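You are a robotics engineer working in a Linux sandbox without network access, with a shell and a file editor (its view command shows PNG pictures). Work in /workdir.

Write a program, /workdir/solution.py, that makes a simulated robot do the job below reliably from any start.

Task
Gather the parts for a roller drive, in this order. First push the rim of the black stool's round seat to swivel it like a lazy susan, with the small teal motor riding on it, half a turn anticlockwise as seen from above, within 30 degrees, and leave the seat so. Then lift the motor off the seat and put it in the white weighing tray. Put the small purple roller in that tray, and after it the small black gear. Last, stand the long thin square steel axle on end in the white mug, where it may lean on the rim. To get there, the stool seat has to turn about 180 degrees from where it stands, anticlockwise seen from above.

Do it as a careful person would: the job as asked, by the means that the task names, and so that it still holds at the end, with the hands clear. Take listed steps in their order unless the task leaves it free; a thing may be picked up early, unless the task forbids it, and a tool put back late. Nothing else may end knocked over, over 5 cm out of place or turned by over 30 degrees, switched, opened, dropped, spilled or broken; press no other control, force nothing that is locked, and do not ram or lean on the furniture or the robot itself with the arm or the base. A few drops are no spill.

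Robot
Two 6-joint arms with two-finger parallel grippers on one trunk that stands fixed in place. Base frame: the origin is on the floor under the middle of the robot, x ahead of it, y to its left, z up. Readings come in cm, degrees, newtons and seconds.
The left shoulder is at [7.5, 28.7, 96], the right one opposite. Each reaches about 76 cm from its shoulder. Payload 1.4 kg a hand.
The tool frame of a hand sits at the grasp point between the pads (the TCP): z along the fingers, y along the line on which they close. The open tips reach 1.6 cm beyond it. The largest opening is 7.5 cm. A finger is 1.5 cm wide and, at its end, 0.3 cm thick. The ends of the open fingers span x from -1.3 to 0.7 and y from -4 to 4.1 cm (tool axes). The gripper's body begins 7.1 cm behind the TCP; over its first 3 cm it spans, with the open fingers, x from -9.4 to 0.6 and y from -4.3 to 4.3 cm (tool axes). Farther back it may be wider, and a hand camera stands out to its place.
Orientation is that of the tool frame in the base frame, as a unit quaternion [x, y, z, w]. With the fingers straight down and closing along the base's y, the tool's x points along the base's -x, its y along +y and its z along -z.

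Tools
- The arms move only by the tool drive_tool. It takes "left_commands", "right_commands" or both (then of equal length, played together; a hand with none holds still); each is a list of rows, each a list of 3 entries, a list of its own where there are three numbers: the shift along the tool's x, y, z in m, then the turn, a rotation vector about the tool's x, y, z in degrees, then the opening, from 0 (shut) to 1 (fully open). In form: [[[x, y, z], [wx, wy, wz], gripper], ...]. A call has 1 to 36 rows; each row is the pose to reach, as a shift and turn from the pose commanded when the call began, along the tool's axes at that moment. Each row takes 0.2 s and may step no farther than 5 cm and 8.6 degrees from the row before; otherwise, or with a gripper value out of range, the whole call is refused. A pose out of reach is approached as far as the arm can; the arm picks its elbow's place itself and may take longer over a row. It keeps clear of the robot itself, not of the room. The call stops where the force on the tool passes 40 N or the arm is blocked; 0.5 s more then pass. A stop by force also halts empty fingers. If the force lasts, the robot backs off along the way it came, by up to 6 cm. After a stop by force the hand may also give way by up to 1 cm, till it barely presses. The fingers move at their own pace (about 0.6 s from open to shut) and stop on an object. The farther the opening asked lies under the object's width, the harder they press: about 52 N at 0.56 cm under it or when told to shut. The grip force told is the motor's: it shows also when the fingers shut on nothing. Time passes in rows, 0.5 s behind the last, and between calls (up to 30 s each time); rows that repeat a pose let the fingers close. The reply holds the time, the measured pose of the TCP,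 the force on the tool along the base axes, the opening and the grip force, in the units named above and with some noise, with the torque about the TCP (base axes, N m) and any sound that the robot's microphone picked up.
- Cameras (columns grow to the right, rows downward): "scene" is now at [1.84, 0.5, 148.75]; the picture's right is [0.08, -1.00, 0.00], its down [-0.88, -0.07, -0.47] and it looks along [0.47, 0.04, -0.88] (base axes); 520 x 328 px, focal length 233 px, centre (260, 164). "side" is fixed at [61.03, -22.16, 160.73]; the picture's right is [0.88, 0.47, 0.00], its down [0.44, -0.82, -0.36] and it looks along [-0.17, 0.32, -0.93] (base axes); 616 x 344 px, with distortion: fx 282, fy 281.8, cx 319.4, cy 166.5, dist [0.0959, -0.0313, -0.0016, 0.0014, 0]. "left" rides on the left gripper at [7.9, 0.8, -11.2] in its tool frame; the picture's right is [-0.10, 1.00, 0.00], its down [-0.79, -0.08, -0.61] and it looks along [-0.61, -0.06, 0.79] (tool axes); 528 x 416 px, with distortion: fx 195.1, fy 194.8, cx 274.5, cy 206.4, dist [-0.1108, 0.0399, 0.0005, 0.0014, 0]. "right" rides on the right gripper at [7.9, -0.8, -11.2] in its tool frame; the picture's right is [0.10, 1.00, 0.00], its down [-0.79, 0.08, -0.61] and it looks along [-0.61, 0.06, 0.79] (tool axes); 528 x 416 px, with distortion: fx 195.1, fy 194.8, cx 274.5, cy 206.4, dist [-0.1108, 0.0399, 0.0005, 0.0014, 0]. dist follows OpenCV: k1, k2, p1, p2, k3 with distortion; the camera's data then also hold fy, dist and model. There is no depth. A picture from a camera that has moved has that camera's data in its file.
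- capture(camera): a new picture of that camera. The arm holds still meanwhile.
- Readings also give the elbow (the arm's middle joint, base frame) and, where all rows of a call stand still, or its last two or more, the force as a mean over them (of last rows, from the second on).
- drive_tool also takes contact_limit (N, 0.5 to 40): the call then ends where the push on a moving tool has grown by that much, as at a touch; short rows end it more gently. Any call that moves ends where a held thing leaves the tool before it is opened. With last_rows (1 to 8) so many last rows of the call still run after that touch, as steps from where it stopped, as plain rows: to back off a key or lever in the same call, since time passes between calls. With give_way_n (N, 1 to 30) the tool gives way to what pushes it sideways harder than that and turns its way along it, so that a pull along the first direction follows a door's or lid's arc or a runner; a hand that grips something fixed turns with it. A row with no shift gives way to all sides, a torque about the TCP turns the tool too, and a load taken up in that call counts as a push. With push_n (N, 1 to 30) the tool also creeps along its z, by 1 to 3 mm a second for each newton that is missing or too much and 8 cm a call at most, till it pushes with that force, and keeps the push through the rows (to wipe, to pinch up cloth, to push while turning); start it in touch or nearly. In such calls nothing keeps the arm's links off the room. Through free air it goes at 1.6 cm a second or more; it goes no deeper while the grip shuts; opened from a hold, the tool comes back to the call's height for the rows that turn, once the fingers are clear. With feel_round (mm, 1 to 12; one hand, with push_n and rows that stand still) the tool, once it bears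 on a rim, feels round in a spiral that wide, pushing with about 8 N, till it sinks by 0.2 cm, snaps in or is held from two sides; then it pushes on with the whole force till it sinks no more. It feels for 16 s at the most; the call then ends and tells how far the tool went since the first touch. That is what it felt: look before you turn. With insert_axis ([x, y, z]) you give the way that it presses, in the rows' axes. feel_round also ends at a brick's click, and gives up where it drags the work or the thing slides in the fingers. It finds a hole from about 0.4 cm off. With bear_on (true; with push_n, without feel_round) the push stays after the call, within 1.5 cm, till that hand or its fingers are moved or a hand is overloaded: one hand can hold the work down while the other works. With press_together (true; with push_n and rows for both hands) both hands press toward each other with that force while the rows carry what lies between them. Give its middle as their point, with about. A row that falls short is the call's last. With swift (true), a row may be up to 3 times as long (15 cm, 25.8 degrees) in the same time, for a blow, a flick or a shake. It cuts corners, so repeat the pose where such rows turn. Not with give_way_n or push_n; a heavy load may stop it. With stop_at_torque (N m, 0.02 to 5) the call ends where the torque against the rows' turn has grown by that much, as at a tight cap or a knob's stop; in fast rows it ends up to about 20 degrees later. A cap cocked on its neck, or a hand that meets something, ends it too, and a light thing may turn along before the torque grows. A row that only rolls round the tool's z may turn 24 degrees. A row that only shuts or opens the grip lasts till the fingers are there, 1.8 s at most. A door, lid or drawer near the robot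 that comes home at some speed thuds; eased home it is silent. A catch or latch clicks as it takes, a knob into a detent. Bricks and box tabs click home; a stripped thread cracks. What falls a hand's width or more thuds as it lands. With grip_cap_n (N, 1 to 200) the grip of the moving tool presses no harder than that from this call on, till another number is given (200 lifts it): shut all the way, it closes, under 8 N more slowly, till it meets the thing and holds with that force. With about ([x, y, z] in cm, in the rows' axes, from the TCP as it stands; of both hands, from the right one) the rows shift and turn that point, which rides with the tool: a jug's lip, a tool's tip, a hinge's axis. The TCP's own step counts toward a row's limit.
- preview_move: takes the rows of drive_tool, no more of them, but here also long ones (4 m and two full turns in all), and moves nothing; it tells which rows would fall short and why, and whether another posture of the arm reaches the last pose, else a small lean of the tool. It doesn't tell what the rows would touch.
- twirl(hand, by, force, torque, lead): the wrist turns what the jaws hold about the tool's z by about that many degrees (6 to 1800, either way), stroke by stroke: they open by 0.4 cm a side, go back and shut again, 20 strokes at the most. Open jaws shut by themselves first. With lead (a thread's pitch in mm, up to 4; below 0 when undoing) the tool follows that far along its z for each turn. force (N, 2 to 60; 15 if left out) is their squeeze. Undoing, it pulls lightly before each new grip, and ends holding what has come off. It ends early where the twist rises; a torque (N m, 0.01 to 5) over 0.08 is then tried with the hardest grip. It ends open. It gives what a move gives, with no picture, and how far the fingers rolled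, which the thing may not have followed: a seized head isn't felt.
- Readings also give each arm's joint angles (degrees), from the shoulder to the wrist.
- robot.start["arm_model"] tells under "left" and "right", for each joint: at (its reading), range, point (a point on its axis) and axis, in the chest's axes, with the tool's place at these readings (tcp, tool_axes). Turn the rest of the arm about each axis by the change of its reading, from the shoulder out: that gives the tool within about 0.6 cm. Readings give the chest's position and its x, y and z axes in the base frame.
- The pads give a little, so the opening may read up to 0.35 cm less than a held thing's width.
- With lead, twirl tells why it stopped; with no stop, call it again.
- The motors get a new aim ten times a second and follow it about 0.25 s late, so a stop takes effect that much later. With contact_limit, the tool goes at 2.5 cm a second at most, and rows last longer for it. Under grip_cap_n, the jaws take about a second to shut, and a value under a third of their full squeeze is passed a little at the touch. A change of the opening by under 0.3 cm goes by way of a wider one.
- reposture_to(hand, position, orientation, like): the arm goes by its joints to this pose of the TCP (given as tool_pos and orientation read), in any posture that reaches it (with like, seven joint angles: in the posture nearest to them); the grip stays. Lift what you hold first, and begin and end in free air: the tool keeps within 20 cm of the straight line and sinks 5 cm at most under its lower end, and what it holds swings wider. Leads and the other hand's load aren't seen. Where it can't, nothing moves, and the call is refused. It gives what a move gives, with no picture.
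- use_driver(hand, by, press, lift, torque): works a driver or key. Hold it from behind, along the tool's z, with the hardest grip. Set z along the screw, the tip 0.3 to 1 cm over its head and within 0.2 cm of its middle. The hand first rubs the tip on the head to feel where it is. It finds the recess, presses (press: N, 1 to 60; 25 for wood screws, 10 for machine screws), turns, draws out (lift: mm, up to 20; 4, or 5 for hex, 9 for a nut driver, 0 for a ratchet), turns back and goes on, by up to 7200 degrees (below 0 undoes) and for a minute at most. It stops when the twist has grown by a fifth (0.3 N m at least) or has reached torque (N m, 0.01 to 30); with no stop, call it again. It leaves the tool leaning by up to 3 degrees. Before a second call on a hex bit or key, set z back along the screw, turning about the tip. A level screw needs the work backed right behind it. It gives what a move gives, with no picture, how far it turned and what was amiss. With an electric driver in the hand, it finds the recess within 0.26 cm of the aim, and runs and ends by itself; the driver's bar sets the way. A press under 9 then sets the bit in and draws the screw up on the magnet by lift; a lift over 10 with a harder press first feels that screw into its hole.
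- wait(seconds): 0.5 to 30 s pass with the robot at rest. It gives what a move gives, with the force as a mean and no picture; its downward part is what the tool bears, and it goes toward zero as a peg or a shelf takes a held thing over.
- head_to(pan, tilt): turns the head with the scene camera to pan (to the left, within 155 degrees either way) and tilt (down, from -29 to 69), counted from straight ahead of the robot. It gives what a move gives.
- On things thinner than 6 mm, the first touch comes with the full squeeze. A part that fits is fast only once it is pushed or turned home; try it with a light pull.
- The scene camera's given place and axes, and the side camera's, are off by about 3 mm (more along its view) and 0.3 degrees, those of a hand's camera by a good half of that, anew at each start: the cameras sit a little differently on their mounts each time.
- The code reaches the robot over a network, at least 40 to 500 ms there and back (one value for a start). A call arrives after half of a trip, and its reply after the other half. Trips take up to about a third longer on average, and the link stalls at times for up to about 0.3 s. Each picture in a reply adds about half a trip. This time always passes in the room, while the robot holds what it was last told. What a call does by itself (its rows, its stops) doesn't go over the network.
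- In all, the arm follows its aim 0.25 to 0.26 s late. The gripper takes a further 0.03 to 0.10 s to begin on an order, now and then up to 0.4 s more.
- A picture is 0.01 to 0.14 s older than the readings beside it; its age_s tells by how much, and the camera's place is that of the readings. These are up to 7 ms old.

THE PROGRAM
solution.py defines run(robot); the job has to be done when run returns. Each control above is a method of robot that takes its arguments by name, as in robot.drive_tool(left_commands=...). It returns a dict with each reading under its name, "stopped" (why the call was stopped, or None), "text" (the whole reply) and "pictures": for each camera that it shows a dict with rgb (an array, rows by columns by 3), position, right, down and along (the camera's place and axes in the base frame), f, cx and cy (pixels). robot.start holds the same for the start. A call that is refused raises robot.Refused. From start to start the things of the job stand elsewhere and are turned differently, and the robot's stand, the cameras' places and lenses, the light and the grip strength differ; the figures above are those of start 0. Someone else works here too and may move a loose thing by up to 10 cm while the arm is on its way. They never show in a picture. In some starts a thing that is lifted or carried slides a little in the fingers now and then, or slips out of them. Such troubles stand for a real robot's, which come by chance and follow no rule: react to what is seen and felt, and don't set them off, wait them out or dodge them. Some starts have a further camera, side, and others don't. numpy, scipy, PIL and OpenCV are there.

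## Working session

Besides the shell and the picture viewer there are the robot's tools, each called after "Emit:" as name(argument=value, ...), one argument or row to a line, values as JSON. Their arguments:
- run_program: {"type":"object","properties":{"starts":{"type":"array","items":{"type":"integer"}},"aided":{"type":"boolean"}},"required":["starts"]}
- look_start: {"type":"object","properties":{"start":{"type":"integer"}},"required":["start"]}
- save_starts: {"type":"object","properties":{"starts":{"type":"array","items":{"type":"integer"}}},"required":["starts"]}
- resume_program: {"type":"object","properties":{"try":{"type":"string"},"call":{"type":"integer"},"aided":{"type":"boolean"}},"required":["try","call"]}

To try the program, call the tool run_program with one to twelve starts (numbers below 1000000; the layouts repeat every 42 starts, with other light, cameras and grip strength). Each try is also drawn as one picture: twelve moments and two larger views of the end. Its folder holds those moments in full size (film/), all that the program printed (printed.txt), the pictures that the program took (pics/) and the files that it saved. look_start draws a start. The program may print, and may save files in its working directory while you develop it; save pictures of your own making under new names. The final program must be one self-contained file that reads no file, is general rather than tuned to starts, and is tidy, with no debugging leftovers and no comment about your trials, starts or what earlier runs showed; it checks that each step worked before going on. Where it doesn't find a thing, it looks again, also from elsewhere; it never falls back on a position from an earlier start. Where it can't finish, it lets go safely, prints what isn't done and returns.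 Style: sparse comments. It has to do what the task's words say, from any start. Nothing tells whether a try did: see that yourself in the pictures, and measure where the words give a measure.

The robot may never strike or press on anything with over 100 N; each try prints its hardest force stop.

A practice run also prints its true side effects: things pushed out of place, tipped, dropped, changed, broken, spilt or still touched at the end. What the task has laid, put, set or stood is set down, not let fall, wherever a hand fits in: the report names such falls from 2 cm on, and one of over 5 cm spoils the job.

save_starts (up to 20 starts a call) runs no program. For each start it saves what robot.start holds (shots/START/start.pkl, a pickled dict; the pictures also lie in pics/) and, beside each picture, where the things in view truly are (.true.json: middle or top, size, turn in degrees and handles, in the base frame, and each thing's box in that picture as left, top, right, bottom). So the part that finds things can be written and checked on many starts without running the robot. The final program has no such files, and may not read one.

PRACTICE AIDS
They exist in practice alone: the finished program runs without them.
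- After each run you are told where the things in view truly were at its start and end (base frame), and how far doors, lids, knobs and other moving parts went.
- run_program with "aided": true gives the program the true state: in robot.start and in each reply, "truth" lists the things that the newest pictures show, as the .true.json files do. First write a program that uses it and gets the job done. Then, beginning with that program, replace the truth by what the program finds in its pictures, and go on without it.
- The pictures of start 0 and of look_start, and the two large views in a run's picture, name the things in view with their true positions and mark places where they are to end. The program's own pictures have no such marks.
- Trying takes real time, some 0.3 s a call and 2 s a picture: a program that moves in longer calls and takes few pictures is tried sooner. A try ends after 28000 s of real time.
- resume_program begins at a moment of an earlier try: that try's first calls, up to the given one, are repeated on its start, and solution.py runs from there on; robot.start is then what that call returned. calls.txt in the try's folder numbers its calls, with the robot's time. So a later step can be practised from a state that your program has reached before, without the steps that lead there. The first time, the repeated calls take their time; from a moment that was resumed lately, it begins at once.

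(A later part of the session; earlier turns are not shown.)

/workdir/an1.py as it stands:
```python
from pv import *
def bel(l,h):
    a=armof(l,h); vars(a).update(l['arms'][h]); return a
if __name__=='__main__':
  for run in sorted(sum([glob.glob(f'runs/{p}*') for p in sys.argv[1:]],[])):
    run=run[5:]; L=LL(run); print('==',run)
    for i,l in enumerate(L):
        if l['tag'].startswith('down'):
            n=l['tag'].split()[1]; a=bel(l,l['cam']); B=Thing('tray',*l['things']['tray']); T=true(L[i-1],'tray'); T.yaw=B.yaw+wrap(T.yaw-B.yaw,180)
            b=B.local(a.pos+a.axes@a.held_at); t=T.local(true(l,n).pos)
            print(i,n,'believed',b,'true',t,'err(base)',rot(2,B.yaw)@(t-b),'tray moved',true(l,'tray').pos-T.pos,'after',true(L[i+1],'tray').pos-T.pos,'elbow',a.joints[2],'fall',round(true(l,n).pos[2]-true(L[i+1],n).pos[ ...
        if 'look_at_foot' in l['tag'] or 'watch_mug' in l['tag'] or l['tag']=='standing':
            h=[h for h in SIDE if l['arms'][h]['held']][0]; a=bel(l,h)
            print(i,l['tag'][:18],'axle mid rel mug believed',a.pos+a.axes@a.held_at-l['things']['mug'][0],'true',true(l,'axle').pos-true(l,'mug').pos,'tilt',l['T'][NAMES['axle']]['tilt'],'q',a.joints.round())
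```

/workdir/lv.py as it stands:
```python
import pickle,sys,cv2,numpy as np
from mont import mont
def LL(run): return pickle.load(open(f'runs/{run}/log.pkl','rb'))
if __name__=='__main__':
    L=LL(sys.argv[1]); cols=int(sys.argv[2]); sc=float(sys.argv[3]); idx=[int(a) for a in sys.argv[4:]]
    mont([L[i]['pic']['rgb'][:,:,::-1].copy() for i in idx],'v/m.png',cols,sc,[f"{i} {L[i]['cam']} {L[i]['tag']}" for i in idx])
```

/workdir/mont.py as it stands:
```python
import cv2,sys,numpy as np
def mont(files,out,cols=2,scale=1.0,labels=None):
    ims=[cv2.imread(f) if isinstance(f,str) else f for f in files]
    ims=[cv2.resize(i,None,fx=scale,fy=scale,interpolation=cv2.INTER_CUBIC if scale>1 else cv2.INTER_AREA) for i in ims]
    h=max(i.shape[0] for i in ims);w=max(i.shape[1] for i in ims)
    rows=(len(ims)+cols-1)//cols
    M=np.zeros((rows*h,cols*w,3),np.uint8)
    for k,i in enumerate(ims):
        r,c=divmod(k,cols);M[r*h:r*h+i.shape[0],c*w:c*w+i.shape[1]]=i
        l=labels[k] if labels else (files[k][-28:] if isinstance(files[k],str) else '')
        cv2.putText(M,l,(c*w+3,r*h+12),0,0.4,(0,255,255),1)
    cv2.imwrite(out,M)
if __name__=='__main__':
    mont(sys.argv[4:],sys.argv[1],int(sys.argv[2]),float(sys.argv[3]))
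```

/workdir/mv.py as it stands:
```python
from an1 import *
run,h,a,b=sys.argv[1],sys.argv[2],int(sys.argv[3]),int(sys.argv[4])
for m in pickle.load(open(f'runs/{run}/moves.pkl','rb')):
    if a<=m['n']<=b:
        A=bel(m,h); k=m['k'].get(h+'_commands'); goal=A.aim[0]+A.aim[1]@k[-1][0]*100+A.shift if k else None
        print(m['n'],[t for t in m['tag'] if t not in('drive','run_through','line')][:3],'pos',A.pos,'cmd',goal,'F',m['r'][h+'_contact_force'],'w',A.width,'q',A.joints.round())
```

Emit:
run_program(
  starts=[96,106,111,119,68,78,62,48,61,66,63,60],
  aided=true,
)

```text
start 96: the program ran to its end; ended at 836 s after 380 calls; force stops 0; side effects: gamepad was pushed out of place; picture: runs/017_start96/film.png
truly, at the start (base frame, cm): stool seat middle [50.0, -5.0, 46.3], turned to -0.0 degrees (shut 0.0, open 360.0); spare motor middle [53.2, 2.5, 51.1], turned -19.0 degrees; weighing tray middle [77.9, 7.5, 76.2], turned 139.0 degrees; roller middle [59.1, -13.8, 75.0], turned 69.0 degrees; small spur gear middle [60.0, -6.6, 74.6], turned -95.0 degrees; square axle middle [72.1, -25.0, 74.3], turned 0.0 degrees; mug middle [59.8, 16.3, 78.7], turned -24.0 degrees; lid middle [62.0, 30.0, 95.0], turned -90.0 degrees
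truly, at the end (base frame, cm): stool seat middle [50.0, -5.0, 46.3], turned to 175.0 degrees (shut 0.0, open 360.0); spare motor middle [77.9, 7.8, 75.9], turned -85.0 degrees; weighing tray middle [77.8, 7.9, 76.2], turned 137.0 degrees; roller middle [73.2, 9.0, 75.3], turned 100.0 degrees; small spur gear middle [77.1, 11.9, 74.9], turned -55.0 degrees; square axle middle [63.2, -8.5, 74.3], turned 61.0 degrees; mug middle [59.8, 16.3, 78.7], turned -24.0 degrees; lid middle [62.0, 30.0, 95.0], turned -90.0 degrees
truly, parts that move: stool seat turns from 0 (shut) to 360 (open) degrees: -0 at the start, -1.3 to 175 on the way, 175 at the end; hood flap turns from 0 (shut) to -75 (open) degrees: 0 at the start, 0 to 0 on the way, 0 at the end; omni wheel turns from 0 (shut) to 360 (open) degrees: 0 at the start, 0 to 0 on the way, 0 at the end; rear clamp turns from -40 (shut) to 0 (open) degrees: 0 at the start, 0 to 0 on the way, 0 at the end; surface cleaner trigger turns from 0 (shut) to 20 (open) degrees: -0 at the start, -0 to -0 on the way, -0 at the end; lift stick turns from -24 (shut) to 24 (open) degrees: -0 at the start, -0 to 0.2 on the way, 0.2 at the end; claw button slides from 0 (shut) to 2 (open) mm: -0 at the start, -0 to -0 on the way, -0 at the end; controller power button slides from 0 (shut) to 2 (open) mm: -0 at the start, -0 to -0 on the way, -0 at the end
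The roller was let go in the tray, but shows neither there nor anywhere else.
Setback: the fingers missed the axle
Setback: the fingers missed the axle
Setback: the fingers missed the axle
Setback: the fingers missed the axle
Setback: the fingers missed the axle
Setback: the fingers missed the axle
Setback: the fingers missed the axle
Setback: the fingers missed the axle
Not done: stand the axle in the mug

start 106: the program ran to its end; ended at 490 s after 262 calls; force stops 0; side effects: none; picture: runs/017_start106/film.png
truly, at the start (base frame, cm): stool seat middle [50.0, 5.0, 46.3], turned to -0.0 degrees (shut 0.0, open 360.0); spare motor middle [56.5, 3.3, 51.1], turned 123.0 degrees; weighing tray middle [78.2, 8.7, 76.2], turned -13.0 degrees; roller middle [66.2, 2.7, 75.0], turned 86.0 degrees; small spur gear middle [58.3, 9.7, 74.6], turned -128.0 degrees; square axle middle [72.1, -15.0, 74.3], turned 0.0 degrees; mug middle [67.7, 20.5, 78.7], turned 179.0 degrees; lid middle [62.0, 40.0, 95.0], turned -90.0 degrees
truly, at the end (base frame, cm): stool seat middle [50.0, 5.0, 46.3], turned to 177.9 degrees (shut 0.0, open 360.0); spare motor middle [76.0, 9.3, 75.9], turned -109.0 degrees; weighing tray middle [78.0, 8.2, 76.2], turned -12.0 degrees; roller middle [73.2, 6.4, 75.6], turned 147.0 degrees; small spur gear middle [75.6, 9.8, 78.2], turned -86.0 degrees; square axle middle [68.6, 23.2, 83.1], turned 119.0 degrees; mug middle [67.7, 20.5, 78.7], turned 180.0 degrees; lid middle [62.0, 40.0, 95.0], turned -90.0 degrees
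truly, parts that move: stool seat turns from 0 (shut) to 360 (open) degrees: -0 at the start, -0.1 to 177.9 on the way, 177.9 at the end; omni wheel turns from 0 (shut) to 360 (open) degrees: 0 at the start, 0 to 0 on the way, 0 at the end; rear clamp turns from -40 (shut) to 0 (open) degrees: 0 at the start, 0 to 0 on the way, 0 at the end; tank valve turns from 0 (shut) to 10 (open) degrees: 0 at the start, 0 to 0 on the way, 0 at the end; hood flap turns from 0 (shut) to -75 (open) degrees: 0 at the start, 0 to 0 on the way, 0 at the end; omni wheel turns from 0 (shut) to 360 (open) degrees: 0 at the start, 0 to 0 on the way, 0 at the end; lift stick turns from -24 (shut) to 24 (open) degrees: -0 at the start, -0 to 0.1 on the way, 0.1 at the end; claw button slides from 0 (shut) to 2 (open) mm: -0 at the start, -0 to -0 on the way, -0 at the end
Setback: the axle slipped out of the right hand
Setback: stopped in row 2 (right hand): the held thing left the tool; the commanded pose is now the measured one
Done.

start 111: the program ran to its end; ended at 437 s after 219 calls; force stops 0; side effects: none; picture: runs/017_start111/film.png
truly, at the start (base frame, cm): stool seat middle [50.0, 0.0, 46.3], turned to 0.0 degrees (shut 0.0, open 360.0); spare motor middle [53.9, -0.1, 51.1], turned -30.0 degrees; weighing tray middle [76.5, 5.9, 76.2], turned 160.0 degrees; roller middle [61.0, -0.2, 75.0], turned -66.0 degrees; small spur gear middle [57.1, 20.4, 74.6], turned -152.0 degrees; square axle middle [72.1, -20.0, 74.3], turned 0.0 degrees; mug middle [61.5, 11.2, 78.7], turned 175.0 degrees; lid middle [62.0, 35.0, 95.0], turned -90.0 degrees
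truly, at the end (base frame, cm): stool seat middle [50.0, 0.0, 46.3], turned to 180.5 degrees (shut 0.0, open 360.0); spare motor middle [75.6, 7.3, 75.9], turned 99.0 degrees; weighing tray middle [76.6, 6.2, 76.2], turned 160.0 degrees; roller middle [78.7, 3.2, 75.3], turned -40.0 degrees; small spur gear middle [73.3, 5.6, 78.2], turned -103.0 degrees; square axle middle [60.7, 9.6, 83.0], turned 38.0 degrees; mug middle [61.0, 11.6, 78.7], turned 176.0 degrees; lid middle [62.0, 35.0, 95.0], turned -90.0 degrees
truly, parts that move: stool seat turns from 0 (shut) to 360 (open) degrees: 0 at the start, -1 to 180.5 on the way, 180.5 at the end; lift stick turns from -24 (shut) to 24 (open) degrees: -0 at the start, -0 to -0 on the way, -0 at the end; claw button slides from 0 (shut) to 2 (open) mm: -0 at the start, -0 to -0 on the way, -0 at the end; controller power button slides from 0 (shut) to 2 (open) mm: -0 at the start, -0 to -0 on the way, -0 at the end; conveyor button slides from 0 (shut) to 2 (open) mm: -0 at the start, -0 to -0 on the way, -0 at the end; drive stick turns from -24 (shut) to 24 (open) degrees: 0 at the start, 0 to 0 on the way, 0 at the end; power strip switch turns from -9 (shut) to 9 (open) degrees: -9 at the start, -9 to -9 on the way, -9 at the end; surface cleaner trigger turns from 0 (shut) to 20 (open) degrees: -0 at the start, -0 to -0 on the way, -0 at the end
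Done.

start 119: the program ran to its end; ended at 512 s after 284 calls; force stops 0; side effects: none; picture: runs/017_start119/film.png
truly, at the start (base frame, cm): stool seat middle [45.0, 5.0, 46.3], turned to -0.0 degrees (shut 0.0, open 360.0); spare motor middle [45.0, 4.5, 51.1], turned 22.0 degrees; weighing tray middle [79.9, 14.6, 76.2], turned -79.0 degrees; roller middle [54.8, -11.3, 75.0], turned -161.0 degrees; small spur gear middle [55.9, 10.8, 74.6], turned 77.0 degrees; square axle middle [67.1, -15.0, 74.3], turned 0.0 degrees; mug middle [61.9, 21.0, 78.7], turned 146.0 degrees; lid middle [57.0, 40.0, 95.0], turned -90.0 degrees
truly, at the end (base frame, cm): stool seat middle [45.0, 5.0, 46.3], turned to 177.4 degrees (shut 0.0, open 360.0); spare motor middle [79.9, 14.5, 75.9], turned -73.0 degrees; weighing tray middle [79.9, 14.6, 76.2], turned -79.0 degrees; roller middle [77.7, 10.6, 75.3], turned -176.0 degrees; small spur gear middle [79.7, 18.6, 75.5], turned -7.0 degrees; square axle middle [60.8, 20.9, 83.0], turned 161.0 degrees; mug middle [61.9, 21.0, 78.7], turned 146.0 degrees; lid middle [57.0, 40.0, 95.0], turned -90.0 degrees; hood flap middle [59.8, -60.2, 113.0], turned to 0.0 degrees (shut 0.0, open -75.0); water bottle middle [57.0, 40.0, 84.6], turned -90.0 degrees
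truly, parts that move: stool seat turns from 0 (shut) to 360 (open) degrees: -0 at the start, -0.2 to 177.4 on the way, 177.4 at the end; hood flap turns from 0 (shut) to -75 (open) degrees: 0 at the start, 0 to 0 on the way, 0 at the end; rear clamp turns from -40 (shut) to 0 (open) degrees: 0 at the start, 0 to 0 on the way, 0 at the end; omni wheel turns from 0 (shut) to 360 (open) degrees: 0 at the start, 0 to 0 on the way, 0 at the end; tank valve turns from 0 (shut) to 10 (open) degrees: 0 at the start, 0 to 0 on the way, 0 at the end; air vent button slides from 0 (shut) to 2 (open) mm: -0 at the start, -0 to -0 on the way, -0 at the end; omni wheel turns from 0 (shut) to 360 (open) degrees: 0 at the start, 0 to 0 on the way, 0 at the end; power strip switch turns from -9 (shut) to 9 (open) degrees: -9 at the start, -9 to -9 on the way, -9 at the end
The roller was let go in the tray, but shows neither there nor anywhere else.
Setback: the axle slipped out of the right hand
Setback: stopped in row 3 (right hand): the held thing left the tool; the commanded pose is now the measured one
Done.

start 68: the program ran to its end; ended at 535 s after 242 calls; force stops 0; side effects: gamepad was pushed out of place; picture: runs/017_start68/film.png
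truly, at the start (base frame, cm): stool seat middle [45.0, 0.0, 46.3], turned to 0.0 degrees (shut 0.0, open 360.0); spare motor middle [48.4, -0.3, 51.1], turned 72.0 degrees; weighing tray middle [77.1, 3.7, 76.2], turned -5.0 degrees; roller middle [61.5, -12.4, 75.0], turned 113.0 degrees; small spur gear middle [52.2, 7.0, 74.6], turned 122.0 degrees; square axle middle [67.1, -20.0, 74.3], turned 0.0 degrees; mug middle [73.1, 17.7, 78.7], turned -165.0 degrees; lid middle [57.0, 35.0, 95.0], turned -90.0 degrees; water bottle middle [57.0, 35.0, 84.6], turned -90.0 degrees
truly, at the end (base frame, cm): stool seat middle [45.0, 0.0, 46.3], turned to 177.3 degrees (shut 0.0, open 360.0); spare motor middle [76.5, 3.9, 75.9], turned -90.0 degrees; weighing tray middle [77.5, 4.7, 76.2], turned -12.0 degrees; roller middle [75.0, 8.0, 75.3], turned 129.0 degrees; small spur gear middle [74.1, 3.6, 78.2], turned 150.0 degrees; square axle middle [72.4, 16.8, 83.1], turned -156.0 degrees; mug middle [73.1, 17.7, 78.7], turned -165.0 degrees; lid middle [57.0, 35.0, 95.0], turned -90.0 degrees; hood flap middle [59.8, -65.2, 113.0], turned to 0.0 degrees (shut 0.0, open -75.0); water bottle middle [57.0, 35.0, 84.6], turned -90.0 degrees
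truly, parts that move: stool seat turns from 0 (shut) to 360 (open) degrees: 0 at the start, 0 to 177.3 on the way, 177.3 at the end; hood flap turns from 0 (shut) to -75 (open) degrees: 0 at the start, 0 to 0 on the way, 0 at the end; omni wheel turns from 0 (shut) to 360 (open) degrees: 0 at the start, 0 to 0 on the way, 0 at the end; rear clamp turns from -40 (shut) to 0 (open) degrees: 0 at the start, 0 to 0 on the way, 0 at the end; tank valve turns from 0 (shut) to 10 (open) degrees: 0 at the start, 0 to 0 on the way, 0 at the end; omni wheel turns from 0 (shut) to 360 (open) degrees: 0 at the start, 0 to 0 on the way, 0 at the end; air vent button slides from 0 (shut) to 2 (open) mm: -0 at the start, -0 to -0 on the way, -0 at the end; power strip switch turns from -9 (shut) to 9 (open) degrees: -9 at the start, -9 to -9 on the way, -9 at the end
Done.

start 78: the program ran to its end; ended at 471 s after 260 calls; force stops 0; side effects: none; picture: runs/017_start78/film.png
truly, at the start (base frame, cm): stool seat middle [50.0, 0.0, 46.3], turned to 0.0 degrees (shut 0.0, open 360.0); spare motor middle [47.0, 2.4, 51.1], turned -58.0 degrees; weighing tray middle [77.6, 7.5, 76.2], turned -80.0 degrees; roller middle [61.7, 1.7, 75.0], turned -144.0 degrees; small spur gear middle [62.4, 12.4, 74.6], turned 105.0 degrees; square axle middle [72.1, -20.0, 74.3], turned 0.0 degrees; mug middle [71.8, 20.0, 78.7], turned 0.0 degrees; lid middle [62.0, 35.0, 95.0], turned -90.0 degrees; water bottle middle [62.0, 35.0, 84.6], turned -90.0 degrees
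truly, at the end (base frame, cm): stool seat middle [50.0, 0.0, 46.3], turned to 175.2 degrees (shut 0.0, open 360.0); spare motor middle [77.6, 8.0, 75.9], turned 93.0 degrees; weighing tray middle [77.5, 7.2, 76.2], turned -80.0 degrees; roller middle [76.6, 3.9, 75.3], turned -126.0 degrees; small spur gear middle [76.7, 3.4, 76.9], turned 77.0 degrees; square axle middle [72.8, 19.6, 83.0], turned -13.0 degrees; mug middle [71.8, 20.0, 78.7], turned 0.0 degrees; lid middle [62.0, 35.0, 95.0], turned -90.0 degrees
truly, parts that move: stool seat turns from 0 (shut) to 360 (open) degrees: 0 at the start, -1.6 to 175.2 on the way, 175.2 at the end; hood flap turns from 0 (shut) to -75 (open) degrees: 0 at the start, 0 to 0 on the way, 0 at the end; omni wheel turns from 0 (shut) to 360 (open) degrees: 0 at the start, 0 to 0 on the way, 0 at the end; rear clamp turns from -40 (shut) to 0 (open) degrees: 0 at the start, 0 to 0 on the way, 0 at the end; tank valve turns from 0 (shut) to 10 (open) degrees: 0 at the start, 0 to 0 on the way, 0 at the end; lift stick turns from -24 (shut) to 24 (open) degrees: -0 at the start, -0 to 0.3 on the way, 0.3 at the end; claw button slides from 0 (shut) to 2 (open) mm: -0 at the start, -0 to -0 on the way, -0 at the end; controller power button slides from 0 (shut) to 2 (open) mm: -0 at the start, -0 to -0 on the way, -0 at the end
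Done.

start 62: the program ran to its end; ended at 460 s after 228 calls; force stops 0; side effects: none; picture: runs/017_start62/film.png
truly, at the start (base frame, cm): stool seat middle [50.0, -5.0, 46.3], turned to -0.0 degrees (shut 0.0, open 360.0); spare motor middle [51.5, 6.0, 51.1], turned 143.0 degrees; weighing tray middle [73.5, 0.0, 76.2], turned 34.0 degrees; roller middle [65.0, -20.0, 75.0], turned -4.0 degrees; small spur gear middle [57.6, 12.4, 74.6], turned -151.0 degrees; square axle middle [72.1, -25.0, 74.3], turned 0.0 degrees; mug middle [71.8, 15.0, 78.7], turned 0.0 degrees; lid middle [62.0, 30.0, 95.0], turned -90.0 degrees
truly, at the end (base frame, cm): stool seat middle [50.0, -5.0, 46.3], turned to 181.4 degrees (shut 0.0, open 360.0); spare motor middle [71.9, -1.6, 75.9], turned -56.0 degrees; weighing tray middle [72.3, 0.4, 76.2], turned 37.0 degrees; roller middle [68.5, 0.3, 75.3], turned -14.0 degrees; small spur gear middle [77.4, 1.2, 76.3], turned -40.0 degrees; square axle middle [72.8, 15.2, 83.0], turned 12.0 degrees; mug middle [71.8, 15.0, 78.7], turned 0.0 degrees; lid middle [62.0, 30.0, 95.0], turned -90.0 degrees
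truly, parts that move: stool seat turns from 0 (shut) to 360 (open) degrees: -0 at the start, -0.1 to 181.4 on the way, 181.4 at the end; hood flap turns from 0 (shut) to -75 (open) degrees: 0 at the start, 0 to 0 on the way, 0 at the end; lift stick turns from -24 (shut) to 24 (open) degrees: -0 at the start, -0 to -0 on the way, -0 at the end; claw button slides from 0 (shut) to 2 (open) mm: -0 at the start, -0 to -0 on the way, -0 at the end; power strip switch turns from -9 (shut) to 9 (open) degrees: -9 at the start, -9 to -9 on the way, -9 at the end; controller power button slides from 0 (shut) to 2 (open) mm: -0 at the start, -0 to -0 on the way, -0 at the end; conveyor button slides from 0 (shut) to 2 (open) mm: -0 at the start, -0 to -0 on the way, -0 at the end; drive stick turns from -24 (shut) to 24 (open) degrees: 0 at the start, 0 to 0 on the way, -0 at the end
Done.

start 48: the program ran to its end; ended at 555 s after 279 calls; force stops 2, the hardest at 40 N; side effects: none; picture: runs/017_start48/film.png
truly, at the start (base frame, cm): stool seat middle [45.0, 0.0, 46.3], turned to -0.0 degrees (shut 0.0, open 360.0); spare motor middle [48.7, 5.8, 51.1], turned -166.0 degrees; weighing tray middle [76.2, 7.2, 76.2], turned -7.0 degrees; roller middle [52.3, -1.6, 75.0], turned -91.0 degrees; small spur gear middle [65.1, 10.3, 74.6], turned 69.0 degrees; square axle middle [67.1, -20.0, 74.3], turned 0.0 degrees; mug middle [56.1, 19.4, 78.7], turned -169.0 degrees; lid middle [57.0, 35.0, 95.0], turned -90.0 degrees; water bottle middle [57.0, 35.0, 84.6], turned -90.0 degrees
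truly, at the end (base frame, cm): stool seat middle [45.0, 0.0, 46.3], turned to 176.8 degrees (shut 0.0, open 360.0); spare motor middle [78.3, 7.6, 75.9], turned 38.0 degrees; weighing tray middle [75.7, 7.4, 76.2], turned -6.0 degrees; roller middle [71.6, 9.9, 75.6], turned -119.0 degrees; small spur gear middle [73.5, 6.0, 74.9], turned 29.0 degrees; square axle middle [55.1, 19.4, 83.0], turned -179.0 degrees; mug middle [56.2, 19.4, 78.7], turned -169.0 degrees; lid middle [57.0, 35.0, 95.0], turned -90.0 degrees; water bottle middle [57.0, 35.0, 84.6], turned -90.0 degrees; hood flap middle [59.8, -65.2, 113.0], turned to 0.0 degrees (shut 0.0, open -75.0)
truly, parts that move: stool seat turns from 0 (shut) to 360 (open) degrees: -0 at the start, -0 to 176.8 on the way, 176.8 at the end; hood flap turns from 0 (shut) to -75 (open) degrees: 0 at the start, 0 to 0 on the way, 0 at the end; surface cleaner trigger turns from 0 (shut) to 20 (open) degrees: -0 at the start, -0 to -0 on the way, -0 at the end; power strip switch turns from -9 (shut) to 9 (open) degrees: -9 at the start, -9 to -9 on the way, -9 at the end; omni wheel turns from 0 (shut) to 360 (open) degrees: 0 at the start, 0 to 0 on the way, 0 at the end; rear clamp turns from -40 (shut) to 0 (open) degrees: 0 at the start, 0 to 0 on the way, 0 at the end; omni wheel turns from 0 (shut) to 360 (open) degrees: 0 at the start, 0 to 0 on the way, 0 at the end; omni wheel turns from 0 (shut) to 360 (open) degrees: 0 at the start, 0 to 0 on the way, 0 at the end
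Done.

start 61: the program ran to its end; ended at 541 s after 263 calls; force stops 0; side effects: none; picture: runs/017_start61/film.png
truly, at the start (base frame, cm): stool seat middle [45.0, 0.0, 46.3], turned to -0.0 degrees (shut 0.0, open 360.0); spare motor middle [47.7, -10.6, 51.1], turned -63.0 degrees; weighing tray middle [73.9, 2.8, 76.2], turned 84.0 degrees; roller middle [54.8, -2.7, 75.0], turned 61.0 degrees; small spur gear middle [58.4, 6.1, 74.6], turned -49.0 degrees; square axle middle [67.1, -20.0, 74.3], turned 0.0 degrees; mug middle [55.4, 20.4, 78.7], turned 14.0 degrees; lid middle [57.0, 35.0, 95.0], turned -90.0 degrees; water bottle middle [57.0, 35.0, 84.6], turned -90.0 degrees
truly, at the end (base frame, cm): stool seat middle [45.0, 0.0, 46.3], turned to 172.6 degrees (shut 0.0, open 360.0); spare motor middle [74.9, 0.2, 75.9], turned 82.0 degrees; weighing tray middle [73.9, 3.4, 76.2], turned 82.0 degrees; roller middle [74.0, 3.6, 75.3], turned 66.0 degrees; small spur gear middle [74.0, 7.1, 74.9], turned -58.0 degrees; square axle middle [57.0, 19.1, 84.7], turned -20.0 degrees; mug middle [55.4, 20.4, 78.7], turned 14.0 degrees; lid middle [57.0, 35.0, 95.0], turned -90.0 degrees; water bottle middle [57.0, 35.0, 84.6], turned -90.0 degrees; hood flap middle [59.8, -65.2, 113.0], turned to 0.0 degrees (shut 0.0, open -75.0)
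truly, parts that move: stool seat turns from 0 (shut) to 360 (open) degrees: -0 at the start, -0 to 172.6 on the way, 172.6 at the end; hood flap turns from 0 (shut) to -75 (open) degrees: 0 at the start, 0 to 0 on the way, 0 at the end; omni wheel turns from 0 (shut) to 360 (open) degrees: 0 at the start, 0 to 0 on the way, 0 at the end; rear clamp turns from -40 (shut) to 0 (open) degrees: 0 at the start, 0 to 0 on the way, 0 at the end; omni wheel turns from 0 (shut) to 360 (open) degrees: 0 at the start, 0 to 0 on the way, 0 at the end; power strip switch turns from -9 (shut) to 9 (open) degrees: -9 at the start, -9 to -9 on the way, -9 at the end; omni wheel turns from 0 (shut) to 360 (open) degrees: 0 at the start, 0 to 0 on the way, 0 at the end; surface cleaner trigger turns from 0 (shut) to 20 (open) degrees: -0 at the start, -0 to -0 on the way, -0 at the end
Setback: the roller did not show where it was expected
Done.

start 66: the program ran to its end; ended at 462 s after 249 calls; force stops 0; side effects: none; picture: runs/017_start66/film.png
truly, at the start (base frame, cm): stool seat middle [45.0, 5.0, 46.3], turned to 0.0 degrees (shut 0.0, open 360.0); spare motor middle [56.7, 4.9, 51.1], turned -14.0 degrees; weighing tray middle [75.8, 10.0, 76.2], turned -180.0 degrees; roller middle [60.0, -1.3, 75.0], turned -119.0 degrees; small spur gear middle [64.6, 5.6, 74.6], turned -71.0 degrees; square axle middle [67.1, -15.0, 74.3], turned 0.0 degrees; mug middle [71.6, 20.9, 78.7], turned -170.0 degrees; lid middle [57.0, 40.0, 95.0], turned -90.0 degrees; water bottle middle [57.0, 40.0, 84.6], turned -90.0 degrees
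truly, at the end (base frame, cm): stool seat middle [45.0, 5.0, 46.3], turned to 174.2 degrees (shut 0.0, open 360.0); spare motor middle [72.9, 9.8, 75.9], turned -95.0 degrees; weighing tray middle [75.1, 10.5, 76.2], turned 178.0 degrees; roller middle [75.6, 13.4, 75.5], turned 32.0 degrees; small spur gear middle [78.8, 9.1, 74.9], turned -25.0 degrees; square axle middle [72.4, 18.6, 83.2], turned -111.0 degrees; mug middle [71.6, 20.9, 78.7], turned -170.0 degrees; lid middle [57.0, 40.0, 95.0], turned -90.0 degrees; hood flap middle [59.8, -60.2, 113.0], turned to 0.0 degrees (shut 0.0, open -75.0); water bottle middle [57.0, 40.0, 84.6], turned -90.0 degrees
truly, parts that move: stool seat turns from 0 (shut) to 360 (open) degrees: 0 at the start, 0 to 174.2 on the way, 174.2 at the end; hood flap turns from 0 (shut) to -75 (open) degrees: 0 at the start, 0 to 0 on the way, 0 at the end; rear clamp turns from -40 (shut) to 0 (open) degrees: 0 at the start, 0 to 0 on the way, 0 at the end; omni wheel turns from 0 (shut) to 360 (open) degrees: 0 at the start, 0 to 0 on the way, 0 at the end; tank valve turns from 0 (shut) to 10 (open) degrees: 0 at the start, 0 to 0 on the way, 0 at the end; power strip switch turns from -9 (shut) to 9 (open) degrees: -9 at the start, -9 to -9 on the way, -9 at the end; air vent button slides from 0 (shut) to 2 (open) mm: -0 at the start, -0 to -0 on the way, -0 at the end; omni wheel turns from 0 (shut) to 360 (open) degrees: 0 at the start, 0 to 0 on the way, 0 at the end
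Done.

start 63: the program ran to its end; ended at 478 s after 249 calls; force stops 0; side effects: none; picture: runs/017_start63/film.png
truly, at the start (base frame, cm): stool seat middle [45.0, 0.0, 46.3], turned to -0.0 degrees (shut 0.0, open 360.0); spare motor middle [45.1, 8.2, 51.1], turned 84.0 degrees; weighing tray middle [75.1, 8.2, 76.2], turned 3.0 degrees; roller middle [59.0, -4.3, 75.0], turned 72.0 degrees; small spur gear middle [64.9, 3.0, 74.6], turned -107.0 degrees; square axle middle [67.1, -20.0, 74.3], turned 0.0 degrees; mug middle [58.8, 22.8, 78.7], turned -90.0 degrees; lid middle [57.0, 35.0, 95.0], turned -90.0 degrees; water bottle middle [57.0, 35.0, 84.6], turned -90.0 degrees
truly, at the end (base frame, cm): stool seat middle [45.0, 0.0, 46.3], turned to 174.0 degrees (shut 0.0, open 360.0); spare motor middle [76.3, 6.2, 75.9], turned -85.0 degrees; weighing tray middle [75.0, 8.2, 76.2], turned 3.0 degrees; roller middle [71.5, 8.3, 75.3], turned 114.0 degrees; small spur gear middle [78.4, 10.8, 74.9], turned -65.0 degrees; square axle middle [57.3, 22.2, 83.0], turned -125.0 degrees; mug middle [58.8, 22.8, 78.7], turned -90.0 degrees; lid middle [57.0, 35.0, 95.0], turned -90.0 degrees; hood flap middle [59.8, -65.2, 113.0], turned to 0.0 degrees (shut 0.0, open -75.0); water bottle middle [57.0, 35.0, 84.6], turned -90.0 degrees
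truly, parts that move: stool seat turns from 0 (shut) to 360 (open) degrees: -0 at the start, -0 to 174 on the way, 174 at the end; hood flap turns from 0 (shut) to -75 (open) degrees: 0 at the start, 0 to 0 on the way, 0 at the end; omni wheel turns from 0 (shut) to 360 (open) degrees: 0 at the start, 0 to 0 on the way, 0 at the end; rear clamp turns from -40 (shut) to 0 (open) degrees: 0 at the start, 0 to 0 on the way, 0 at the end; tank valve turns from 0 (shut) to 10 (open) degrees: 0 at the start, 0 to 0 on the way, 0 at the end; omni wheel turns from 0 (shut) to 360 (open) degrees: 0 at the start, 0 to 0 on the way, 0 at the end; surface cleaner trigger turns from 0 (shut) to 20 (open) degrees: -0 at the start, -0 to -0 on the way, -0 at the end; lift stick turns from -24 (shut) to 24 (open) degrees: -0 at the start, -0 to -0 on the way, 0 at the end
Done.

start 60: the program ran to its end; ended at 468 s after 250 calls; force stops 0; side effects: none; picture: runs/017_start60/film.png
truly, at the start (base frame, cm): stool seat middle [45.0, 0.0, 46.3], turned to 0.0 degrees (shut 0.0, open 360.0); spare motor middle [46.9, 4.7, 51.1], turned 107.0 degrees; weighing tray middle [73.5, 4.9, 76.2], turned 76.0 degrees; roller middle [51.5, -7.4, 75.0], turned 144.0 degrees; small spur gear middle [55.8, 0.7, 74.6], turned 81.0 degrees; square axle middle [67.1, -20.0, 74.3], turned 0.0 degrees; mug middle [67.4, 17.8, 78.7], turned 5.0 degrees; lid middle [57.0, 35.0, 95.0], turned -90.0 degrees; water bottle middle [57.0, 35.0, 84.6], turned -90.0 degrees
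truly, at the end (base frame, cm): stool seat middle [45.0, 0.0, 46.3], turned to 177.8 degrees (shut 0.0, open 360.0); spare motor middle [73.1, 2.3, 75.9], turned -107.0 degrees; weighing tray middle [73.2, 5.2, 76.2], turned 78.0 degrees; roller middle [72.8, 7.6, 75.3], turned -176.0 degrees; small spur gear middle [75.7, 7.9, 75.9], turned 168.0 degrees; square axle middle [63.1, 16.3, 83.2], turned -166.0 degrees; mug middle [67.4, 17.8, 78.7], turned 5.0 degrees; lid middle [57.0, 35.0, 95.0], turned -90.0 degrees; hood flap middle [59.8, -65.2, 113.0], turned to 0.0 degrees (shut 0.0, open -75.0); water bottle middle [57.0, 35.0, 84.6], turned -90.0 degrees
truly, parts that move: stool seat turns from 0 (shut) to 360 (open) degrees: 0 at the start, -1.3 to 177.8 on the way, 177.8 at the end; hood flap turns from 0 (shut) to -75 (open) degrees: 0 at the start, 0 to 0 on the way, 0 at the end; surface cleaner trigger turns from 0 (shut) to 20 (open) degrees: -0 at the start, -0 to -0 on the way, -0 at the end; lift stick turns from -24 (shut) to 24 (open) degrees: -0 at the start, -0.1 to -0 on the way, 0 at the end; claw button slides from 0 (shut) to 2 (open) mm: -0 at the start, -0 to -0 on the way, -0 at the end; controller power button slides from 0 (shut) to 2 (open) mm: -0 at the start, -0 to -0 on the way, -0 at the end; conveyor button slides from 0 (shut) to 2 (open) mm: -0 at the start, -0 to -0 on the way, -0 at the end; power strip switch turns from -9 (shut) to 9 (open) degrees: -9 at the start, -9 to -9 on the way, -9 at the end
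Done.
```

```bash
cd /workdir && for s in 96 68; do echo == $s; sed -n '/pick axle/,$p' runs/017_start$s/out.txt | head -42 | cut -c1-190; done; echo == 48; grep -B6 -A6 "STOP\|CUT" runs/017_start48/out.txt | cut -c1-260; grep "CUT" runs/017*/out.txt | cut -c1-200
```

```text
== 96
pick axle right cost 13.4 way [-89.99  29.88  -0.1   -1.53] q [ 5. 74. 40. 36. -2.  4.]
  close axle right 0.73 shift [0.04 0.02 0.47] skew [ 0.1 -1.6 -0.8]
  close axle right 0.72 shift [-0.27  0.01  0.11] skew [-0.1 -0.6 -0.1]
    lower 0.2 at [-0.07 -0.04  1.21] moved -0.29 droop [ 1.49 -0.    1.04] F [7.4, 1.5, -0.6]
    lower 1.0 at [-0.1  -0.12  0.57] moved 0.64 droop [ 1.49 -0.    1.04] F [-3.4, -0.7, 1.3]
    lower 1.8 at [-0.14 -0.09 -0.52] moved 1.09 droop [ 1.49 -0.    1.04] F [-6.3, -1.0, 2.3]
    lower 2.6 at [ 0.1  -0.12 -0.28] moved -0.24 droop [ 1.49 -0.    1.04] F [-11.7, -0.5, 3.8]
    lower 3.4 at [ 0.01 -0.08 -0.28] moved 0.00 droop [ 1.49 -0.    1.04] F [-8.4, -0.5, 5.6]
  gripped axle w 0.5 obj [72.2, -25.0, 74.3] tilt 0 in read tool [-4.59  0.29  3.08] held_at None call 230 pic 45
  lifted axle w 0.5 obj [67.3, -25.5, 75.9] tilt 6 in read tool [-0.86 -0.19  5.03] held_at [-3.93  0.    3.95] call 233 pic 46
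handover [ 62.  -7.  85.  75. -19.   8.   1.  15.] 0.7131870061846124
  offer axle w 5.55 obj [59.4, -10.8, 82.2] tilt 16 in read tool [4.9  0.69 3.88] held_at None call 247 pic 47
  around axle w 5.53 obj [59.5, -11.1, 82.0] tilt 15 in read tool [ 5.44  2.38 -0.06] held_at None call 250 pic 48
  both hold w 0.0 obj [59.4, -11.0, 82.1] tilt 15 in read tool [ 5.08  1.18 -0.13] held_at None call 252 pic 49
Setback: the fingers missed the axle
handover [ 62.  -7.  85.  75. -19.   8.   1.  15.] 0.7131870061846124
  offer axle w 5.45 obj [59.2, -10.7, 80.9] tilt 9 in read tool [5.45 2.12 3.91] held_at None call 262 pic 50
  around axle w 5.45 obj [59.2, -10.7, 80.9] tilt 9 in read tool [ 5.31  2.39 -1.53] held_at None call 264 pic 51
  both hold w 0.0 obj [59.2, -10.7, 80.9] tilt 9 in read tool [ 5.26  2.31 -1.55] held_at None call 266 pic 52
Setback: the fingers missed the axle
handover [ 62.  -7.  85.  75. -19.   8.   1.  15.] 0.7131870061846124
  offer axle w 5.47 obj [59.3, -10.7, 81.2] tilt 7 in read tool [5.31 1.91 3.97] held_at None call 280 pic 53
  around axle w 5.47 obj [59.5, -10.8, 81.0] tilt 7 in read tool [ 5.23  2.76 -2.95] held_at None call 284 pic 54
  both hold w 0.0 obj [59.4, -10.8, 81.0] tilt 7 in read tool [ 5.32  1.48 -2.98] held_at None call 286 pic 55
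Setback: the fingers missed the axle
handover [ 62.  -7.  85.  75. -19.   8.   1.  15.] 0.7131870061846124
  offer axle w 5.53 obj [59.4, -10.6, 80.4] tilt 6 in read tool [5.4  2.73 4.11] held_at None call 296 pic 56
  around axle w 5.53 obj [59.4, -10.7, 80.4] tilt 7 in read tool [ 5.33  3.02 -2.91] held_at None call 298 pic 57
  both hold w 0.0 obj [59.4, -10.7, 80.4] tilt 7 in read tool [ 5.35  3.05 -2.94] held_at None call 300 pic 58
Setback: the fingers missed the axle
handover [ 62.  -7.  85.  75. -19.   8.   1.  15.] 0.7131870061846124
  offer axle w 5.5 obj [59.3, -10.7, 80.2] tilt 7 in read tool [5.53 2.73 4.16] held_at None call 312 pic 59
  around axle w 5.5 obj [59.3, -10.7, 80.2] tilt 7 in read tool [ 5.43  2.78 -2.91] held_at None call 315 pic 60
  both hold w 0.0 obj [59.3, -10.7, 80.2] tilt 7 in read tool [ 5.44  2.82 -2.93] held_at None call 317 pic 61
Setback: the fingers missed the axle
handover [ 62.  -7.  85.  75. -19.   8.   1.  15.] 0.7131870061846124
  offer axle w 5.5 obj [59.3, -10.7, 80.1] tilt 7 in read tool [5.61 3.02 4.08] held_at None call 327 pic 62
  around axle w 5.5 obj [59.3, -10.7, 80.1] tilt 7 in read tool [ 5.47  3.29 -2.94] held_at None call 329 pic 63
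  both hold w 0.0 obj [59.3, -10.7, 80.1] tilt 7 in read tool [ 5.46  3.27 -2.92] held_at None call 331 pic 64
Setback: the fingers missed the axle
handover [ 62.  -7.  85.  75. -19.   8.   1.  15.] 0.7131870061846124
  offer axle w 5.53 obj [59.2, -10.7, 80.3] tilt 8 in read tool [5.6 2.9 4. ] held_at None call 345 pic 65
== 68
pick axle right cost 12.7 way [-180.     20.48    0.29   -1.5 ] q [10. 73. 41. 47. -3.  9.]
  close axle right 0.83 shift [-0.63 -0.93  0.17] skew [-0.1 -0.2 -2.8]
  close axle right 0.80 shift [-0.12 -0.    0.07] skew [ 0.  -0.2  0.1]
    lower 0.2 at [0.27 0.05 0.67] moved 0.40 droop [ 0.07 -0.1  -0.44] F [-9.0, -1.7, 3.8]
    lower 1.0 at [0.32 0.07 0.64] moved 0.03 droop [ 0.07 -0.1  -0.44] F [5.7, 1.6, 5.3]
  gripped axle w 0.51 obj [67.1, -19.9, 74.3] tilt 0 in read tool [-3.44 -0.51  3.27] held_at None call 188 pic 39
  lifted axle w 0.51 obj [65.2, -20.3, 78.2] tilt 3 in read tool [-3.55 -0.72  3.76] held_at [-4.29  0.    3.22] call 191 pic 40
handover [ 59.  -5.  84.  65. -16.  13.   1.  10.] 0.7662232684878597
  MOVED motor [0.4 1.5 0. ] -8.0 call 199
  MOVED roller [1.  1.7 0. ] -7.0 call 199
  MOVED gear [0.4 1.7 0. ] -7.0 call 199
  MOVED tray [0.6 1.4 0. ] -8.0 call 199
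  offer axle w 5.47 obj [57.4, -9.1, 81.9] tilt 23 in read tool [4.78 0.55 5.02] held_at None call 199 pic 41
  around axle w 5.47 obj [57.4, -9.2, 81.9] tilt 23 in read tool [4.93 0.74 1.08] held_at None call 201 pic 42
  both hold w 0.53 obj [57.6, -9.2, 82.1] tilt 24 in read tool [4.84 1.18 1.1 ] held_at None call 203 pic 43
  taken w 0.53 obj [57.4, -9.0, 81.5] tilt 26 in read tool [4.87 1.24 1.04] held_at [5.47 0.   0.96] call 206 pic 44
standing 6.1267769063038775e-06 [-12.  59.  70. -29.   8.  -1.] [-0. -0. -1.]
  face right [ 68.35  63.65 -84.79  29.95] 0.0
  close mug right 0.76 shift [ 1.27 -0.8  -1.47] skew [-2.8  4.8 -0.9]
  close mug right 0.76 shift [-0.04  0.09 -0.04] skew [ 0.4  0.8 -0.9]
  foot [0.79 0.61] [-0.7   0.52  9.81] [-0.08  0.08 -0.99]
    lower 0.2 at [-0.07 -0.07  1.88] moved 1.68 droop [ 0.02 -0.13  1.48] F [0.3, -0.2, 2.2]
    lower 1.0 at [-0.11 -0.09  1.  ] moved 0.88 droop [ 0.02 -0.13  1.48] F [-1.0, -0.1, 0.4]
    lower 1.8 at [-0.09 -0.08  0.22] moved 0.78 droop [ 0.02 -0.13  1.48] F [0.6, 0.0, 1.8]
    lower 2.6 at [-0.06 -0.09 -0.63] moved 0.85 droop [ 0.02 -0.13  1.48] F [0.2, -0.5, 1.6]
    lower 3.4 at [-0.09 -0.12 -1.59] moved 0.96 droop [ 0.02 -0.13  1.48] F [0.1, 0.8, 0.7]
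    lower 4.2 at [-0.08 -0.1  -2.2 ] moved 0.61 droop [ 0.02 -0.13  1.48] F [-3.7, 1.3, 2.7]
    lower 5.0 at [ 0.09 -0.13 -2.18] moved -0.02 droop [ 0.02 -0.13  1.48] F [-3.4, 0.6, 2.3]
    lower 5.8 at [ 0.31 -0.15 -2.18] moved 0.00 droop [ 0.02 -0.13  1.48] F [-3.2, -0.4, 3.7]
  standing w 0.51 obj [76.1, 17.3, 84.8] tilt 94 in read tool [5.29 0.33 0.56] held_at [5.47 0.   0.96] call 230 pic 49
  left standing w 7.5 obj [72.4, 16.8, 83.1] tilt 126 in read tool [ 6.17 -0.61  9.44] held_at None call 236 pic 50
  close mug right 0.76 shift [-0.11  0.29 -0.08] skew [-0.2 -0.  -0.2]
  standing 0.69 0.29
Done.
cpu 43 calls 242 pics 53
== 48
  spot mug [57.32 19.23 78.75] err [-0.65 -0.53  0.05] 1 pic 1 call 6 
  spot motor [48.37  5.19 51.15] err [-0.33 -0.61  0.05] 0 pic 1 call 6 
  spot axle [ 66.38 -20.28  74.3 ] err [-0.72 -0.28  0.  ] 1 pic 1 call 6 
  spot bottle [56.16 34.25 84.8 ] err [-0.84 -0.75  0.2 ] 0 pic 1 call 6 
  spot roller [52.23 -2.   75.  ] err [-0.07 -0.4   0.  ] 0 pic 1 call 6 
  spot gear [64.66  9.76 74.65] err [-0.44 -0.54  0.05] -0 pic 1 call 6 
  STOP 15 stopped in row 15 (left hand): the force on the tool passed its limit at 40 N (the readings are from after the stop); the commanded pose is now the measured one ['drive', 'run_through', 'stroke', 'turn_seat']
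  CUT 3.9 []
  left tw 0 107.5..162.5 touch 15.7 end 17.1 z 47.9 droop [-0.41 -0.03 -0.32] F [-2.0, 9.2, 11.2] [0.7, 0.6, -4.4]
  spot motor [43.91  6.29 51.15] err [-0.29 -0.51  0.05] 1 pic 2 call 20 
stroke 37 extra 2 off 0.2 total 39
  STOP 28 stopped in row 12 (left hand): the force on the tool passed its limit at 40 N (the readings are from after the stop); the commanded pose is now the measured one ['drive', 'run_through', 'stroke', 'turn_seat']
  CUT 7.1 []
  left tw 0 107.5..160.0 touch 15.7 end 16.8 z 48.3 droop [0. 0. 0.] F [-3.2, 9.7, 13.7] [0.1, -0.1, -4.3]
  spot motor [41.32  5.47 51.15] err [-0.28 -0.53  0.05] -0 pic 3 call 31 
stroke 25 extra -3 off 0.1 total 61
  left tw 0 107.5..162.5 touch 15.6 end 16.1 z 47.9 droop [0. 0. 0.] F [-3.0, 9.5, 11.5] [-7.9, 7.3, 18.6]
  spot motor [38.12  1.42 51.15] err [-0.28 -0.38  0.05] -1 pic 4 call 42 
stroke 45 extra -2 off 0.3 total 105
runs/017_start106/out.txt:  CUT 58.2 []
runs/017_start119/out.txt:  CUT 53.6 []
runs/017_start48/out.txt:  CUT 3.9 []
runs/017_start48/out.txt:  CUT 7.1 []
runs/017_start61/out.txt:  CUT 2.7 ["left hand out of reach, approached as far as the arm can: row 1 (row 1: the arm can't take that pose from this posture; short by 0.0 cm and 5.0 degrees)"]
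```

```bash
cd /workdir && python3 mv.py 017_start96 right 214 246 | cut -c1-200; python3 lv.py 017_start96 3 0.8 44 45 46 47 48 49
```

```text
214 ['settle', 'pick:axle', 'stand_axle'] pos [ 64.92 -25.25  78.47] cmd [ 64.71 -25.04  77.57] F [-0.1, 0.3, 1.4] w 2.75 q [ 5. 68. 46. 37. -2.  4.]
216 ['settle', 'pick:axle', 'stand_axle'] pos [ 64.81 -25.24  78.22] cmd [ 64.71 -25.04  77.57] F [-5.2, -1.0, 1.8] w 2.75 q [ 5. 70. 43. 38. -2.  4.]
217 ['settle', 'pick:axle', 'stand_axle'] pos [ 64.9  -25.23  78.2 ] cmd [ 64.77 -25.03  77.81] F [-5.5, -1.2, 0.6] w 2.75 q [ 5. 70. 42. 39. -2.  4.]
218 ['settle', 'pick:axle', 'stand_axle'] pos [ 64.99 -25.19  78.37] cmd [ 64.74 -25.04  78.07] F [-4.0, -0.9, 0.8] w 2.75 q [ 5. 71. 42. 39. -2.  4.]
219 ['settle', 'pick:axle', 'stand_axle'] pos [ 65.83 -25.09  76.49] cmd [ 65.98 -25.04  76.3 ] F [7.4, -0.5, -0.1] w 2.75 q [ 5. 79. 28. 45. -2.  4.]
220 ['settle', 'pick:axle', 'stand_axle'] pos [ 65.7  -25.23  76.1 ] cmd [ 65.98 -25.2   76.48] F [2.0, -0.3, 0.2] w 2.75 q [ 5. 79. 30. 44. -2.  3.]
221 ['settle', 'pick:axle', 'stand_axle'] pos [ 65.7  -25.27  76.11] cmd [ 65.94 -25.24  77.03] F [5.3, 1.0, -1.4] w 2.75 q [ 5. 79. 29. 45. -2.  3.]
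222 ['settle', 'pick:axle', 'stand_axle'] pos [ 65.6  -25.14  76.63] cmd [ 65.9  -25.24  77.57] F [13.3, 1.0, -2.7] w 2.75 q [ 5. 78. 30. 45. -2.  3.]
223 ['settle', 'pick:axle', 'stand_axle'] pos [ 65.53 -25.38  76.61] cmd [ 65.91 -25.37  77.58] F [0.2, 0.3, -0.3] w 2.75 q [ 5. 78. 30. 45. -2.  3.]
224 ['lower', 'pick:axle', 'stand_axle'] pos [ 66.04 -25.27  76.9 ] cmd [ 66.   -25.36  76.43] F [7.4, 1.5, -0.6] w 2.75 q [ 5. 79. 29. 45. -2.  3.]
225 ['lower', 'pick:axle', 'stand_axle'] pos [ 66.01 -25.35  76.26] cmd [ 66.04 -25.35  75.65] F [-3.4, -0.7, 1.3] w 2.75 q [ 5. 79. 29. 44. -2.  3.]
226 ['lower', 'pick:axle', 'stand_axle'] pos [ 65.97 -25.32  75.17] cmd [ 66.07 -25.35  74.88] F [-6.3, -1.0, 2.3] w 2.75 q [ 5. 82. 27. 44. -2.  3.]
227 ['lower', 'pick:axle', 'stand_axle'] pos [ 66.21 -25.35  75.41] cmd [ 66.09 -25.35  74.1 ] F [-11.7, -0.5, 3.8] w 2.75 q [ 5. 80. 28. 43. -2.  3.]
228 ['lower', 'pick:axle', 'stand_axle'] pos [ 66.12 -25.31  75.41] cmd [ 66.09 -25.35  73.33] F [-8.4, -0.5, 5.6] w 2.75 q [ 5. 80. 28. 43. -2.  3.]
229 ['set_grip', 'pick:axle', 'stand_axle'] pos [ 66.47 -25.35  75.39] cmd [ 66.09 -25.35  73.33] F [-0.1, 0.1, 4.5] w 0.5 q [ 5. 81. 27. 43. -2.  3.]
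231 ['pick:axle', 'stand_axle'] pos [ 65.17 -25.39  77.22] cmd [ 65.76 -25.23  78.8 ] F [0.3, 0.4, -2.0] w 0.5 q [ 5. 78. 29. 47. -2.  3.]
232 ['pick:axle', 'stand_axle'] pos [ 63.94 -25.32  80.51] cmd [ 63.87 -25.23  81.09] F [-0.6, 0.0, -1.7] w 0.5 q [ 5. 65. 47. 40. -2.  3.]
234 ['follow', 'travel', 'go'] pos [ 59.09 -17.71  82.02] cmd [ 59.26 -17.57  82.41] F [-8.6, 0.2, 0.1] w 0.5 q [  3.  74.  30.  68.  48. -67.]
235 ['settle', 'hand_over', 'stand_axle'] pos [ 59.09 -17.72  82.05] cmd [ 59.26 -17.57  82.41] F [-0.5, 0.7, 0.3] w 0.5 q [  3.  74.  30.  68.  48. -67.]
236 ['settle', 'hand_over', 'stand_axle'] pos [ 59.07 -17.64  82.02] cmd [ 59.23 -17.43  82.74] F [4.1, -0.8, -1.5] w 0.5 q [  3.  74.  30.  68.  48. -67.]
237 ['settle', 'hand_over', 'stand_axle'] pos [ 58.94 -17.59  82.01] cmd [ 59.18 -17.37  83.09] F [1.5, -0.6, -1.6] w 0.5 q [  3.  74.  31.  68.  48. -67.]
238 ['settle', 'hand_over', 'stand_axle'] pos [ 58.87 -17.57  82.12] cmd [ 59.13 -17.37  83.43] F [1.7, -0.9, -1.5] w 0.5 q [  3.  74.  31.  68.  48. -67.]
239 ['settle', 'hand_over', 'stand_axle'] pos [ 58.78 -17.57  82.16] cmd [ 59.09 -17.39  83.64] F [4.2, 0.5, -2.0] w 0.5 q [  3.  74.  30.  69.  48. -67.]
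240 ['follow', 'travel', 'go'] pos [ 58.79 -17.57  82.21] cmd None F [3.4, -0.2, -1.9] w 0.5 q [  3.  74.  30.  69.  48. -67.]
241 ['follow', 'travel', 'go'] pos [ 58.8  -17.57  82.23] cmd None F [2.9, 0.0, -1.9] w 0.5 q [  3.  74.  30.  69.  48. -67.]
242 ['settle', 'hand_over', 'stand_axle'] pos [ 58.8  -17.57  82.24] cmd None F [4.5, -0.1, -2.1] w 0.5 q [  3.  74.  30.  69.  48. -67.]
243 ['settle', 'hand_over', 'stand_axle'] pos [ 58.81 -17.56  82.26] cmd None F [3.9, 0.9, -1.9] w 0.5 q [  3.  74.  30.  69.  48. -67.]
244 ['settle', 'hand_over', 'stand_axle'] pos [ 58.81 -17.56  82.27] cmd None F [3.8, -0.8, -2.3] w 0.5 q [  3.  74.  30.  69.  48. -67.]
245 ['settle', 'hand_over', 'stand_axle'] pos [ 58.81 -17.56  82.28] cmd None F [4.1, 0.1, -2.2] w 0.5 q [  3.  74.  30.  69.  48. -67.]
246 ['settle', 'hand_over', 'stand_axle'] pos [ 58.83 -17.57  82.28] cmd None F [3.5, -0.7, -1.3] w 0.5 q [  3.  74.  30.  69.  48. -67.]
```

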